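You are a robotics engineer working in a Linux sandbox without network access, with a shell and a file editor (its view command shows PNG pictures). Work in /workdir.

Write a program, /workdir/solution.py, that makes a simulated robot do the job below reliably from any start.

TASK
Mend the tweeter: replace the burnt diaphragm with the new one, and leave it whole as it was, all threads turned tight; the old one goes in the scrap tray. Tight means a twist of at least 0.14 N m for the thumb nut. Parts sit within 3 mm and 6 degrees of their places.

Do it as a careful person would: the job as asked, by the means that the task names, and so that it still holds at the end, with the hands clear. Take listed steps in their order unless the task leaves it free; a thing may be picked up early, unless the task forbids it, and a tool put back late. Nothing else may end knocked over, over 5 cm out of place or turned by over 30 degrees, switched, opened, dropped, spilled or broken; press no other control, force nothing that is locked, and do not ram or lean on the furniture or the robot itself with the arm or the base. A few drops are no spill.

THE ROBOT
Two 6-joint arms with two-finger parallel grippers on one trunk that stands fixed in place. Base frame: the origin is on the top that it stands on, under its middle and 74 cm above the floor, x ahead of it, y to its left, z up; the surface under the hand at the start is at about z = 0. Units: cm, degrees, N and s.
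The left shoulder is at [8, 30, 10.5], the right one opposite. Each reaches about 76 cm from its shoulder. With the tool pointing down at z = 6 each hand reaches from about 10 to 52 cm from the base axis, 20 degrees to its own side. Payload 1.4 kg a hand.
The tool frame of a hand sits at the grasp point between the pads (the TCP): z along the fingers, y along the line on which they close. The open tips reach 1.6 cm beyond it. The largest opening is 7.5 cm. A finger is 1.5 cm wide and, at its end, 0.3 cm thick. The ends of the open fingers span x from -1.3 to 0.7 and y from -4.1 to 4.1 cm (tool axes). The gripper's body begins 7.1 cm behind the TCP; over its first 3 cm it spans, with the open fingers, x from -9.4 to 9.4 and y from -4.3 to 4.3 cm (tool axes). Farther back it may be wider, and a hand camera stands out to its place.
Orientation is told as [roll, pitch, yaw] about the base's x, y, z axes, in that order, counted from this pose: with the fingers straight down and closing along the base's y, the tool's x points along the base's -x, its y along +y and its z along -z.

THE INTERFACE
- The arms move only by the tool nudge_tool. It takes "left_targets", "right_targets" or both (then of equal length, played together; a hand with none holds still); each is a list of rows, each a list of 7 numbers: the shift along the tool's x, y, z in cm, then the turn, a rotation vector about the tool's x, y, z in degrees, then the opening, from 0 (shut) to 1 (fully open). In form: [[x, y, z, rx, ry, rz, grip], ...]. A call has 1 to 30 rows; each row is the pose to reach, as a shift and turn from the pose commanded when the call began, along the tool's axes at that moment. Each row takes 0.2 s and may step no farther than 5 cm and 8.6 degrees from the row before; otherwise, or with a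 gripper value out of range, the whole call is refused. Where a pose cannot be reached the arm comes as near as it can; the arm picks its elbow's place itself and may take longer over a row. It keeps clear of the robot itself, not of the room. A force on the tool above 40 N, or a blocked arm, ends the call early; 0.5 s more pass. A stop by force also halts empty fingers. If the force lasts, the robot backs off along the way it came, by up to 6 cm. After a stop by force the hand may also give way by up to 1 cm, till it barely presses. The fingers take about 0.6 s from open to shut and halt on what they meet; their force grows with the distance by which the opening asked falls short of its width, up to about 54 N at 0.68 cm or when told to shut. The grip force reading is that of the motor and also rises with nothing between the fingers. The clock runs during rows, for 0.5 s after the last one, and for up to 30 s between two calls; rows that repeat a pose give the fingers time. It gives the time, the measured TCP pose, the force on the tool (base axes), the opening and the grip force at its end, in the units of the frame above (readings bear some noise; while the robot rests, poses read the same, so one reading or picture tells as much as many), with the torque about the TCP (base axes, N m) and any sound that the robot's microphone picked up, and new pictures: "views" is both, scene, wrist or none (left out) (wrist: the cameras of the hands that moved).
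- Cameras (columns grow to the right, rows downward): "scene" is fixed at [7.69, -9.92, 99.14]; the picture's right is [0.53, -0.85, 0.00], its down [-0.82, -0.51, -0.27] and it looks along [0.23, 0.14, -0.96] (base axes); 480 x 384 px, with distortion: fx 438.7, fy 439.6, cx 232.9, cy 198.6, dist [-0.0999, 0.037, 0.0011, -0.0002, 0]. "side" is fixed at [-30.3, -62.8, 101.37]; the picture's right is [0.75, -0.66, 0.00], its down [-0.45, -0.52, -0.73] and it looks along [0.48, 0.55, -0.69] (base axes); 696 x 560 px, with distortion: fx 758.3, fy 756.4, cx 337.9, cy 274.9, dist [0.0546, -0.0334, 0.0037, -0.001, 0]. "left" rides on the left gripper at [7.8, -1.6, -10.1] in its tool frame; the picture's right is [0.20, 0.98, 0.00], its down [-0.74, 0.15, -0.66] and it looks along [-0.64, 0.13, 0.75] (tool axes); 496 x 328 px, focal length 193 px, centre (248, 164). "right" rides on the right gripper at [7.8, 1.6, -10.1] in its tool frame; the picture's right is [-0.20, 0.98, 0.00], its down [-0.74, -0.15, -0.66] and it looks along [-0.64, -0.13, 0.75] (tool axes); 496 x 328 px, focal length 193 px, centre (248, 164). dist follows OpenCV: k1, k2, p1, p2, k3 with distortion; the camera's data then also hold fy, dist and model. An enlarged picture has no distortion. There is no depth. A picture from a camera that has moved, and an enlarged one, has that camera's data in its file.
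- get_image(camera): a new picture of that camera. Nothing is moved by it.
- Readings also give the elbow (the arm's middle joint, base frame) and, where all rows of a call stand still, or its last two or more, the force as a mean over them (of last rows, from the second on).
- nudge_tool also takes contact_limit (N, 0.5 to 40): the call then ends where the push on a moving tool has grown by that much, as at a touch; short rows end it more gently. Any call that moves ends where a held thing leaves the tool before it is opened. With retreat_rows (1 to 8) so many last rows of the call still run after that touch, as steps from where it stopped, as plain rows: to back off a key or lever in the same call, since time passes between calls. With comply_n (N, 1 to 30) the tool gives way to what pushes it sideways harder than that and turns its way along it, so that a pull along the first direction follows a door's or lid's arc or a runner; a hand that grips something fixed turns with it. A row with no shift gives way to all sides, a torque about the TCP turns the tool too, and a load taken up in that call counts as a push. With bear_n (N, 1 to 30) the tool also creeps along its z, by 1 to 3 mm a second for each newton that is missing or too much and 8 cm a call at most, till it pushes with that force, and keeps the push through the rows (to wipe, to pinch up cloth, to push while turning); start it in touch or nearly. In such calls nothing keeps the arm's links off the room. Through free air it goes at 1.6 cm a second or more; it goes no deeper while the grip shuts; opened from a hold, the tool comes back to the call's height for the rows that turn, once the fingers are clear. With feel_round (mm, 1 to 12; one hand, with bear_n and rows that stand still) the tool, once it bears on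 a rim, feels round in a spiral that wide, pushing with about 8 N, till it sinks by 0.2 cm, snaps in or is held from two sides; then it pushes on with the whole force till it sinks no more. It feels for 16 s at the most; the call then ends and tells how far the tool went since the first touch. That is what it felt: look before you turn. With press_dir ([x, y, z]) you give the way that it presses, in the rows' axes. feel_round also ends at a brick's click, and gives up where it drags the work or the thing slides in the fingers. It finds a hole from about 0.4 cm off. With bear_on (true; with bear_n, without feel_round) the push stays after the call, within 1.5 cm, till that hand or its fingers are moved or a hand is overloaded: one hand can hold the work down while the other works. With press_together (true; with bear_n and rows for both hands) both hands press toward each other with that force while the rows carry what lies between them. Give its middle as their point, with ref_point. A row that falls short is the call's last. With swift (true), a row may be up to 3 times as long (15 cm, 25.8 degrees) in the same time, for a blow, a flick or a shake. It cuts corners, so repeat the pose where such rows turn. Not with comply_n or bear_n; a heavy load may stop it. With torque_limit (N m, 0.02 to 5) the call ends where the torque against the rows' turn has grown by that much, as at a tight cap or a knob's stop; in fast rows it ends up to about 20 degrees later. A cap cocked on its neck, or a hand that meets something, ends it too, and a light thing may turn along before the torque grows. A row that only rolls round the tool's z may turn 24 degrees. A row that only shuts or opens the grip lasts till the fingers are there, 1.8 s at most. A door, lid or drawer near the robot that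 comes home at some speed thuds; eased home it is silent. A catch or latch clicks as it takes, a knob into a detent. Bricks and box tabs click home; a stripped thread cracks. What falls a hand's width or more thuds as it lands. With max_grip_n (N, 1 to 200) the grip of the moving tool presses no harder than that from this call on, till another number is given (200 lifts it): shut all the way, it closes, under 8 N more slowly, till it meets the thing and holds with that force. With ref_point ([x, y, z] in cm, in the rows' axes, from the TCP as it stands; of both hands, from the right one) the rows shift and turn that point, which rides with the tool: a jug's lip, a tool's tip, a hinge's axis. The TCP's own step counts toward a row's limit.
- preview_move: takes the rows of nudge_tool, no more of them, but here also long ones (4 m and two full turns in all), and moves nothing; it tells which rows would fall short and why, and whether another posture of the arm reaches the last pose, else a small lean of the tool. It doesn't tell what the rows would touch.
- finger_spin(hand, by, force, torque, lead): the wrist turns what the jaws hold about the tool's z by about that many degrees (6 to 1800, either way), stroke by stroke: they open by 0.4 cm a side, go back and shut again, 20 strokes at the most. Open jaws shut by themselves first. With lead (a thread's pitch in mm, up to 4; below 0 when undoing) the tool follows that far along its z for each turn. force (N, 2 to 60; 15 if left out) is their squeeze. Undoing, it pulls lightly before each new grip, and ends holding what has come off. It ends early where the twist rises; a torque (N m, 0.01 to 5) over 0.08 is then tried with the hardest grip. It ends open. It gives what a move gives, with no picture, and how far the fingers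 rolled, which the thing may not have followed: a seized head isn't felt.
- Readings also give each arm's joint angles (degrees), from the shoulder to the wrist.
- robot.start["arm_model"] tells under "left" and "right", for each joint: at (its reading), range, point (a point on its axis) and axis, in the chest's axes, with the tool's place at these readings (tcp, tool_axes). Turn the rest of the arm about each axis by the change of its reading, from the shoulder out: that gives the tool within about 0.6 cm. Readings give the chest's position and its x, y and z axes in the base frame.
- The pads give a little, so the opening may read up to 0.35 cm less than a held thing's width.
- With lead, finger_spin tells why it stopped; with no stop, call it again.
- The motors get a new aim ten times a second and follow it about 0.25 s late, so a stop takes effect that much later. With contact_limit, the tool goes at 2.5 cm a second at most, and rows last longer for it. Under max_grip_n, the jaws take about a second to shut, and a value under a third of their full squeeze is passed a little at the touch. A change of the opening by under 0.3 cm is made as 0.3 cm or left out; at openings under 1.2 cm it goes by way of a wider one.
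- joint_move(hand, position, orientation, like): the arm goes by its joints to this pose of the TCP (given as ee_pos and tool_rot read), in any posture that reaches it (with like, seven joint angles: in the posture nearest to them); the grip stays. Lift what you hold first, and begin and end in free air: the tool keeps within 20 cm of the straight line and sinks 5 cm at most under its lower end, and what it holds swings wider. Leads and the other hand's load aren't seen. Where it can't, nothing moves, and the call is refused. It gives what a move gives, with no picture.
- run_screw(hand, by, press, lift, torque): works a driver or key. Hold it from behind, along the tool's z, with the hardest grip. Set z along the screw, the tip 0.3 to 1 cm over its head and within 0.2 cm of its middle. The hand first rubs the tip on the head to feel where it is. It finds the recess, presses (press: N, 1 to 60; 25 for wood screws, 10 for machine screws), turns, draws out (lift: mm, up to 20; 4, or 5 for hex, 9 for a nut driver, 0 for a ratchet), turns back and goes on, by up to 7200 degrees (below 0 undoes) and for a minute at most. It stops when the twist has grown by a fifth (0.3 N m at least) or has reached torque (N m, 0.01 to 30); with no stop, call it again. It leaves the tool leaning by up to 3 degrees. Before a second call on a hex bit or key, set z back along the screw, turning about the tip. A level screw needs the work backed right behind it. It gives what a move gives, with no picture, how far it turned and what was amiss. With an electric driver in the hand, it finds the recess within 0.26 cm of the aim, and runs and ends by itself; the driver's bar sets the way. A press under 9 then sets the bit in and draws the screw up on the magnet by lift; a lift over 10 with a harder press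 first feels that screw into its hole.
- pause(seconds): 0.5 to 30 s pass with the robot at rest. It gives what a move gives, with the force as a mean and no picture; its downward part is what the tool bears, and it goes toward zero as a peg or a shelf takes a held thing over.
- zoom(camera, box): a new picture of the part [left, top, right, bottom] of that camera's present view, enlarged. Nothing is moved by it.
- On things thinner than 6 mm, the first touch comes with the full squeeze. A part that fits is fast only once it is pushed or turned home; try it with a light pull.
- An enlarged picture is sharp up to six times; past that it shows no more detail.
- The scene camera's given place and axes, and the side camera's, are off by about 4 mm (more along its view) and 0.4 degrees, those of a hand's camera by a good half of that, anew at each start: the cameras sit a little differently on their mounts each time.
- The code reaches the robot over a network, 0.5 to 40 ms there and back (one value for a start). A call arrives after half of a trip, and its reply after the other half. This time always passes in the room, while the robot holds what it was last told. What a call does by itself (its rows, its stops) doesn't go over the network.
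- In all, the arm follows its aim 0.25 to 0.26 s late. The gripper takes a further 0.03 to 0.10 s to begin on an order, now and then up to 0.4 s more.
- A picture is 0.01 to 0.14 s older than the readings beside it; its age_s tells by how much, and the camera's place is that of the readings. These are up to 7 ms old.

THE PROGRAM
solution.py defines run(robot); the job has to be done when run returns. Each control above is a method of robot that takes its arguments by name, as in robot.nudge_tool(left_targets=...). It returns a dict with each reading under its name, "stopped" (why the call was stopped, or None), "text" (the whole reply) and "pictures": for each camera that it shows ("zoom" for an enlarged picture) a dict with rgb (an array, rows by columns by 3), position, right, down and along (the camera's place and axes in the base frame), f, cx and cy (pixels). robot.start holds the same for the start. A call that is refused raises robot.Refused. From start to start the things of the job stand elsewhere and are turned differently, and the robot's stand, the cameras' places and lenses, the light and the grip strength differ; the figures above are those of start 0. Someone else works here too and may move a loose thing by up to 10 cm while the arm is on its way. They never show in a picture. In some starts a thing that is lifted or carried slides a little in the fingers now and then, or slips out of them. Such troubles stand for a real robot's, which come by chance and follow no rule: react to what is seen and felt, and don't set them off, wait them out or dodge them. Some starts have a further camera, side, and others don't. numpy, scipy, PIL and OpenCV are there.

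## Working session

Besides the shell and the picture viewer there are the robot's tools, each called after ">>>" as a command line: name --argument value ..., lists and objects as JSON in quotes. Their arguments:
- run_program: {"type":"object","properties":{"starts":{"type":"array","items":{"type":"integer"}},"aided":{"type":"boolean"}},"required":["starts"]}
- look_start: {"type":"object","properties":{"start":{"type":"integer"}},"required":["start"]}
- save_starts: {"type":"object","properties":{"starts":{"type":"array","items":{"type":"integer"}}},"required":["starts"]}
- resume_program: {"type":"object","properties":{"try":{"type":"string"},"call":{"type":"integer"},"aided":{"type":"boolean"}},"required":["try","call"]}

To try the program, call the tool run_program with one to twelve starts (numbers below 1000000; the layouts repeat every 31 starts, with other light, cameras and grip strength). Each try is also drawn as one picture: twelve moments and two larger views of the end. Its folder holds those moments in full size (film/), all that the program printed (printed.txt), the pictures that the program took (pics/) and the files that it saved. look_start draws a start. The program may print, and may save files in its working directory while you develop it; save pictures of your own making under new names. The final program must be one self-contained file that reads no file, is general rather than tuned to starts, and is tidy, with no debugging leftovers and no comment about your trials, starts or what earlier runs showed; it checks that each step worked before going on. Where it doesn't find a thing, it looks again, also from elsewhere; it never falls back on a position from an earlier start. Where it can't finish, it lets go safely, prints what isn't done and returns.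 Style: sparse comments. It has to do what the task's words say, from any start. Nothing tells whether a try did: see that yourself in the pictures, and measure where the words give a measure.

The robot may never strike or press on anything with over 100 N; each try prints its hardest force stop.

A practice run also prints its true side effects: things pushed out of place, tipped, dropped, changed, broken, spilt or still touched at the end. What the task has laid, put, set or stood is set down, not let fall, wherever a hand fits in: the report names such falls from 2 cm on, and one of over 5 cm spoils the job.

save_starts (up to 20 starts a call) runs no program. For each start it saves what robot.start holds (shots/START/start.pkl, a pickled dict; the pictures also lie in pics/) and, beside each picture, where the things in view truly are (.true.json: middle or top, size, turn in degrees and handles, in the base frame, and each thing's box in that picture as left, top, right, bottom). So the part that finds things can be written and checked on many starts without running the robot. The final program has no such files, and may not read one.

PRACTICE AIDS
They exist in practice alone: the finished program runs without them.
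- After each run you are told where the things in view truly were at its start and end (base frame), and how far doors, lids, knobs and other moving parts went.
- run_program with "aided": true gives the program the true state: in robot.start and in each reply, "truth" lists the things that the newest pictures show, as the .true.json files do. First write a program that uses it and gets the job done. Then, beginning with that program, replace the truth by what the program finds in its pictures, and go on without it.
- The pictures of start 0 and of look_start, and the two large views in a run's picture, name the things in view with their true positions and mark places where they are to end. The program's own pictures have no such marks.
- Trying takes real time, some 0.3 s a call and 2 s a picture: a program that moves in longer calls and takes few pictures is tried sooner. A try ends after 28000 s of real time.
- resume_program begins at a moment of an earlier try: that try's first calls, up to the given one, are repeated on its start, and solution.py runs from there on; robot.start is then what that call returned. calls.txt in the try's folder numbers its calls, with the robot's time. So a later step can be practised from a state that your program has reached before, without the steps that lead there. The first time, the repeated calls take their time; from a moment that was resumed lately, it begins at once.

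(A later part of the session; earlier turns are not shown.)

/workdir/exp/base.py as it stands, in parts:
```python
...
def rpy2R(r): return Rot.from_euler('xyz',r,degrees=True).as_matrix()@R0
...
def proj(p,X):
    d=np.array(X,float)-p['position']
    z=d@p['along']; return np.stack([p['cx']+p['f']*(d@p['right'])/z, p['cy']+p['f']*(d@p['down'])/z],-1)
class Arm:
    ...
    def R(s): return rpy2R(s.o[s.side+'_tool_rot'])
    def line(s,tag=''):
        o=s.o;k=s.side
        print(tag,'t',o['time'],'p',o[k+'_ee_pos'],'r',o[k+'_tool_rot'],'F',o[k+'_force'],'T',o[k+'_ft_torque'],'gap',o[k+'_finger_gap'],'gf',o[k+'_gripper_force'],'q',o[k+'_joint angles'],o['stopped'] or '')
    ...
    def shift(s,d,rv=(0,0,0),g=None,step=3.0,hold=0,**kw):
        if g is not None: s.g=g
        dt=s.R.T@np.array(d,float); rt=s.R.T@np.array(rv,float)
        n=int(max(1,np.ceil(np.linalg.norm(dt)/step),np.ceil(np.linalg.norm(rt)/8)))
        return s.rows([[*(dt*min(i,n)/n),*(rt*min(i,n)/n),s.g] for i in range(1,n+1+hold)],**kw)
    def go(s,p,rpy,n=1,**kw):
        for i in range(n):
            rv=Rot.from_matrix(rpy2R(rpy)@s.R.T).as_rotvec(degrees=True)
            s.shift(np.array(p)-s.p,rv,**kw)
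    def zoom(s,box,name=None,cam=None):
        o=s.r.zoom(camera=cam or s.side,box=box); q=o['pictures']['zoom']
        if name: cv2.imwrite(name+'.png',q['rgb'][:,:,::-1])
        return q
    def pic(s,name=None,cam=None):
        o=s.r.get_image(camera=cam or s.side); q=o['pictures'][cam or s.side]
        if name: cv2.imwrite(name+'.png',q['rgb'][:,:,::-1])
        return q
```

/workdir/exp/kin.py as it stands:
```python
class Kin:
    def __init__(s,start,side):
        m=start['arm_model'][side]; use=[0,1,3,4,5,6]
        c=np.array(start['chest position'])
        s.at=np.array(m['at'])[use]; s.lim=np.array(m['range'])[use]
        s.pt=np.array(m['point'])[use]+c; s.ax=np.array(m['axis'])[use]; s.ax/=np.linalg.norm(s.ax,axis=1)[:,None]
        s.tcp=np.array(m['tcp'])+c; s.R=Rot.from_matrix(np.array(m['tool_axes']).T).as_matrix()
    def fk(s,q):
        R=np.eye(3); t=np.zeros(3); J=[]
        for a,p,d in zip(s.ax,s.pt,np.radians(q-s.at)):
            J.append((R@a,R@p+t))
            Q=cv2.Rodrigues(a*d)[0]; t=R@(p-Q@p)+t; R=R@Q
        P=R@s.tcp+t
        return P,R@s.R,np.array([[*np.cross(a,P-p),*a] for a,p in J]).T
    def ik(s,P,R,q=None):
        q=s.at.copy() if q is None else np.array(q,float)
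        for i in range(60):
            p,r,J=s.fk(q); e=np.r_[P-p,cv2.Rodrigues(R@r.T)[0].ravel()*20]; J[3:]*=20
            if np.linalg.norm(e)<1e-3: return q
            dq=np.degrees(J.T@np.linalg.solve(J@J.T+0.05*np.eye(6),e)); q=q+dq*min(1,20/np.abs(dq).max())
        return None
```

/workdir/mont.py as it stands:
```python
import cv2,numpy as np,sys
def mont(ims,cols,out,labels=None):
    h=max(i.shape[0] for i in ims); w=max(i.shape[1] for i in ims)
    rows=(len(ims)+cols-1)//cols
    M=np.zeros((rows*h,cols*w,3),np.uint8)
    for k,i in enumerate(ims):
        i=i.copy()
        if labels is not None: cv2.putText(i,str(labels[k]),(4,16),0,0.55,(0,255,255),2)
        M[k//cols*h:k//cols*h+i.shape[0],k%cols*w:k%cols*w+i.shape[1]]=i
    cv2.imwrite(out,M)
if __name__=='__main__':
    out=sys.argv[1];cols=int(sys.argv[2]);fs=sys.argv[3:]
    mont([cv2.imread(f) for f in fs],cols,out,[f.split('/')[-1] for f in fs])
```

View /workdir/v/a.png

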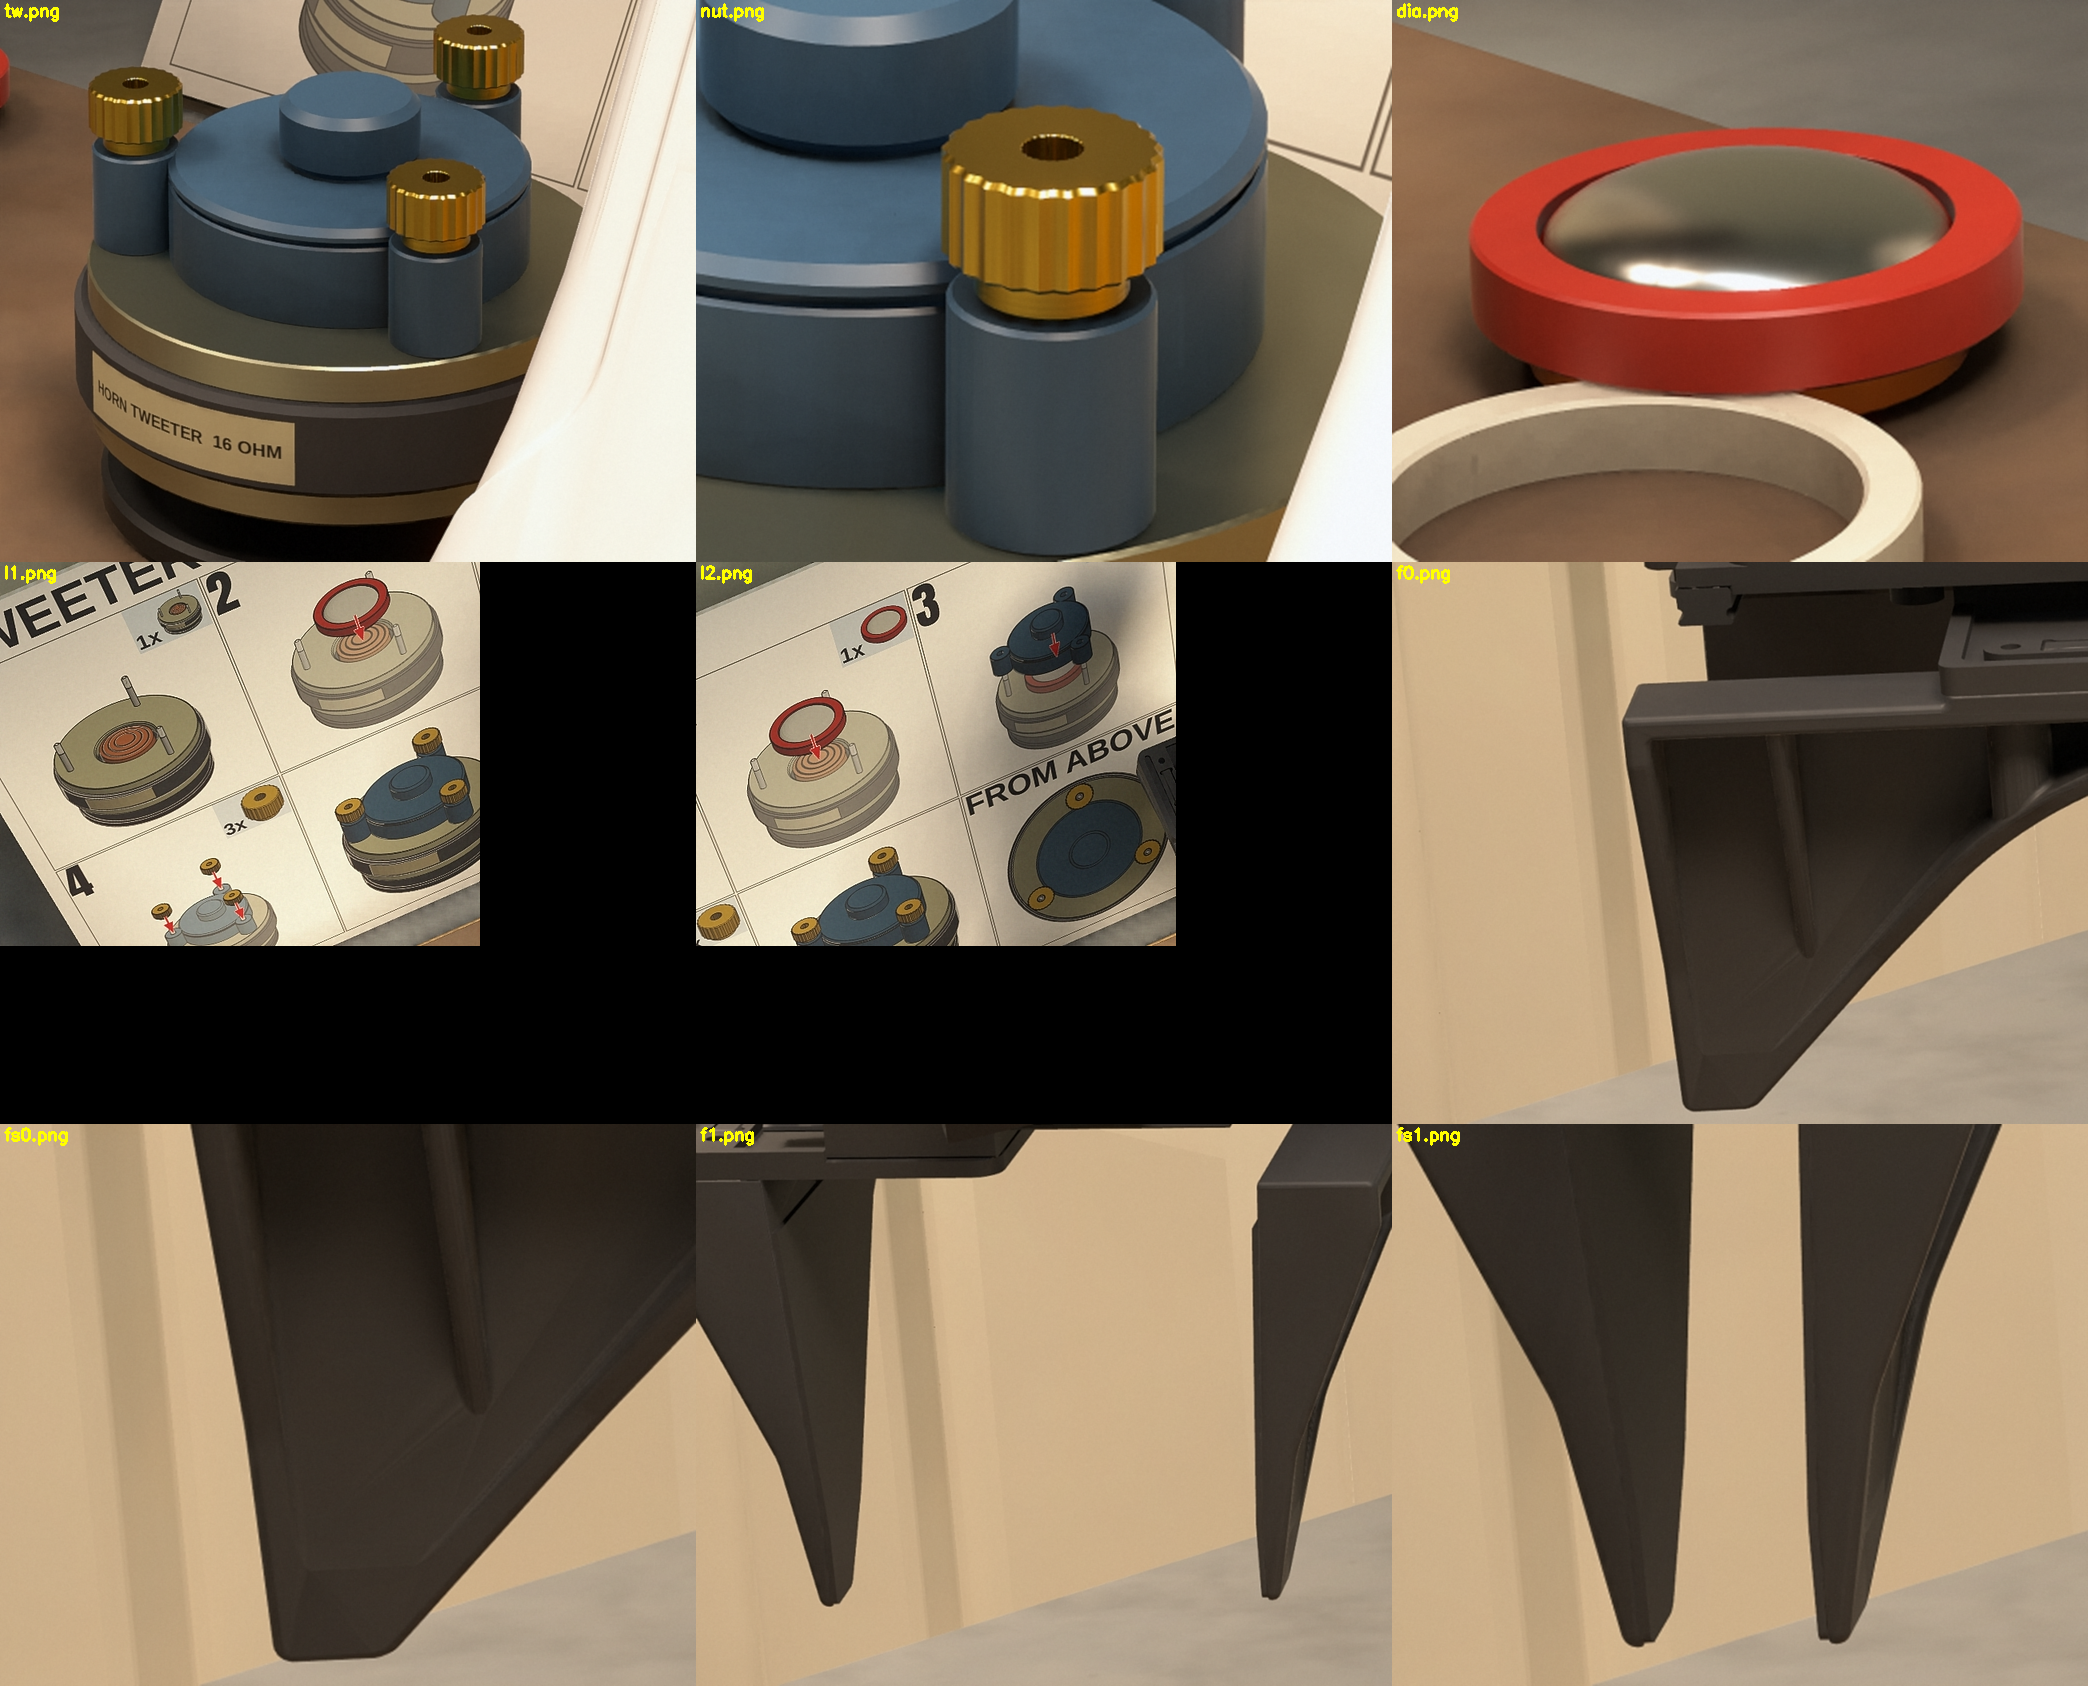

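```bash
cd /workdir
cat exp/base.py exp/kin.py - > solution.py <<'E'
def box(p,X,r):
    u,v=proj(p,X); z=(np.array(X)-p['position'])@p['along']; h=r*p['f']/z
    H,W=p['rgb'].shape[:2]
    h=min(h,H/2); u=np.clip(u,h*W/H,W-h*W/H); v=np.clip(v,h,H-h)
    return [int(u-h*W/H),int(v-h),int(u+h*W/H),int(v+h)]
def run(robot):
    T={t['name']:t for t in robot.start['truth']}
    c=np.array(T['tweeter magnet']['centre']); D=dict(c=c,tips=[],views=[],start=robot.start)
    for side in ['left','right']:
        a=Arm(robot,side); sg=1 if side=='left' else -1
        if side=='right': a.o=o
        a.go([30,sg*25,14],[0,0,0])
        for g in [1,.35]:
            a.shift([0,0,0],g=g,hold=4); p=a.pic()
            gap=a.o[side+'_finger_gap']
            for s in (-1,1):
                X=a.p+a.R@[.5,s*(gap/2+.15),1.5]
                u,v=proj(p,X)
                D['tips'].append(dict(side=side,s=s,gap=gap,o=a.o,q=a.zoom([int(u-41),int(v-22),int(u+42),int(v+33)])))
        o=a.o
    side='left' if c[1]>0 else 'right'; sg=1 if side=='left' else -1
    a=Arm(robot,side); a.o=o; a.g=.45
    k=Kin(robot.start,side)
    for X,roll in [([0,0],0),([0,0],-60),([0,0],60),([4.6,0],90),([-2.3,4*sg],60),([-2.3,4*sg],0),([-2.3,-4*sg],-40),([-2.3,-4*sg],-90),([0,0],-90)]:
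        P=np.array([c[0]+X[0],c[1]+X[1],13.2]); az=np.degrees(np.arctan2(P[1]-30*sg,P[0]-6))
        q=k.ik(P,rpy2R([0,0,az+roll]))
        if q is None or q[3]>88: print('skip',X,roll); continue
        a.go(P,[0,0,az+roll],n=2); a.line()
        p=a.pic(); z=a.zoom(box(p,[c[0],c[1],7.5],7))
        D['views'].append(dict(side=side,o=a.o,p=p,z=z))
    pickle.dump(D,open('d.pkl','wb'))
E
```

```text
(no output)
```

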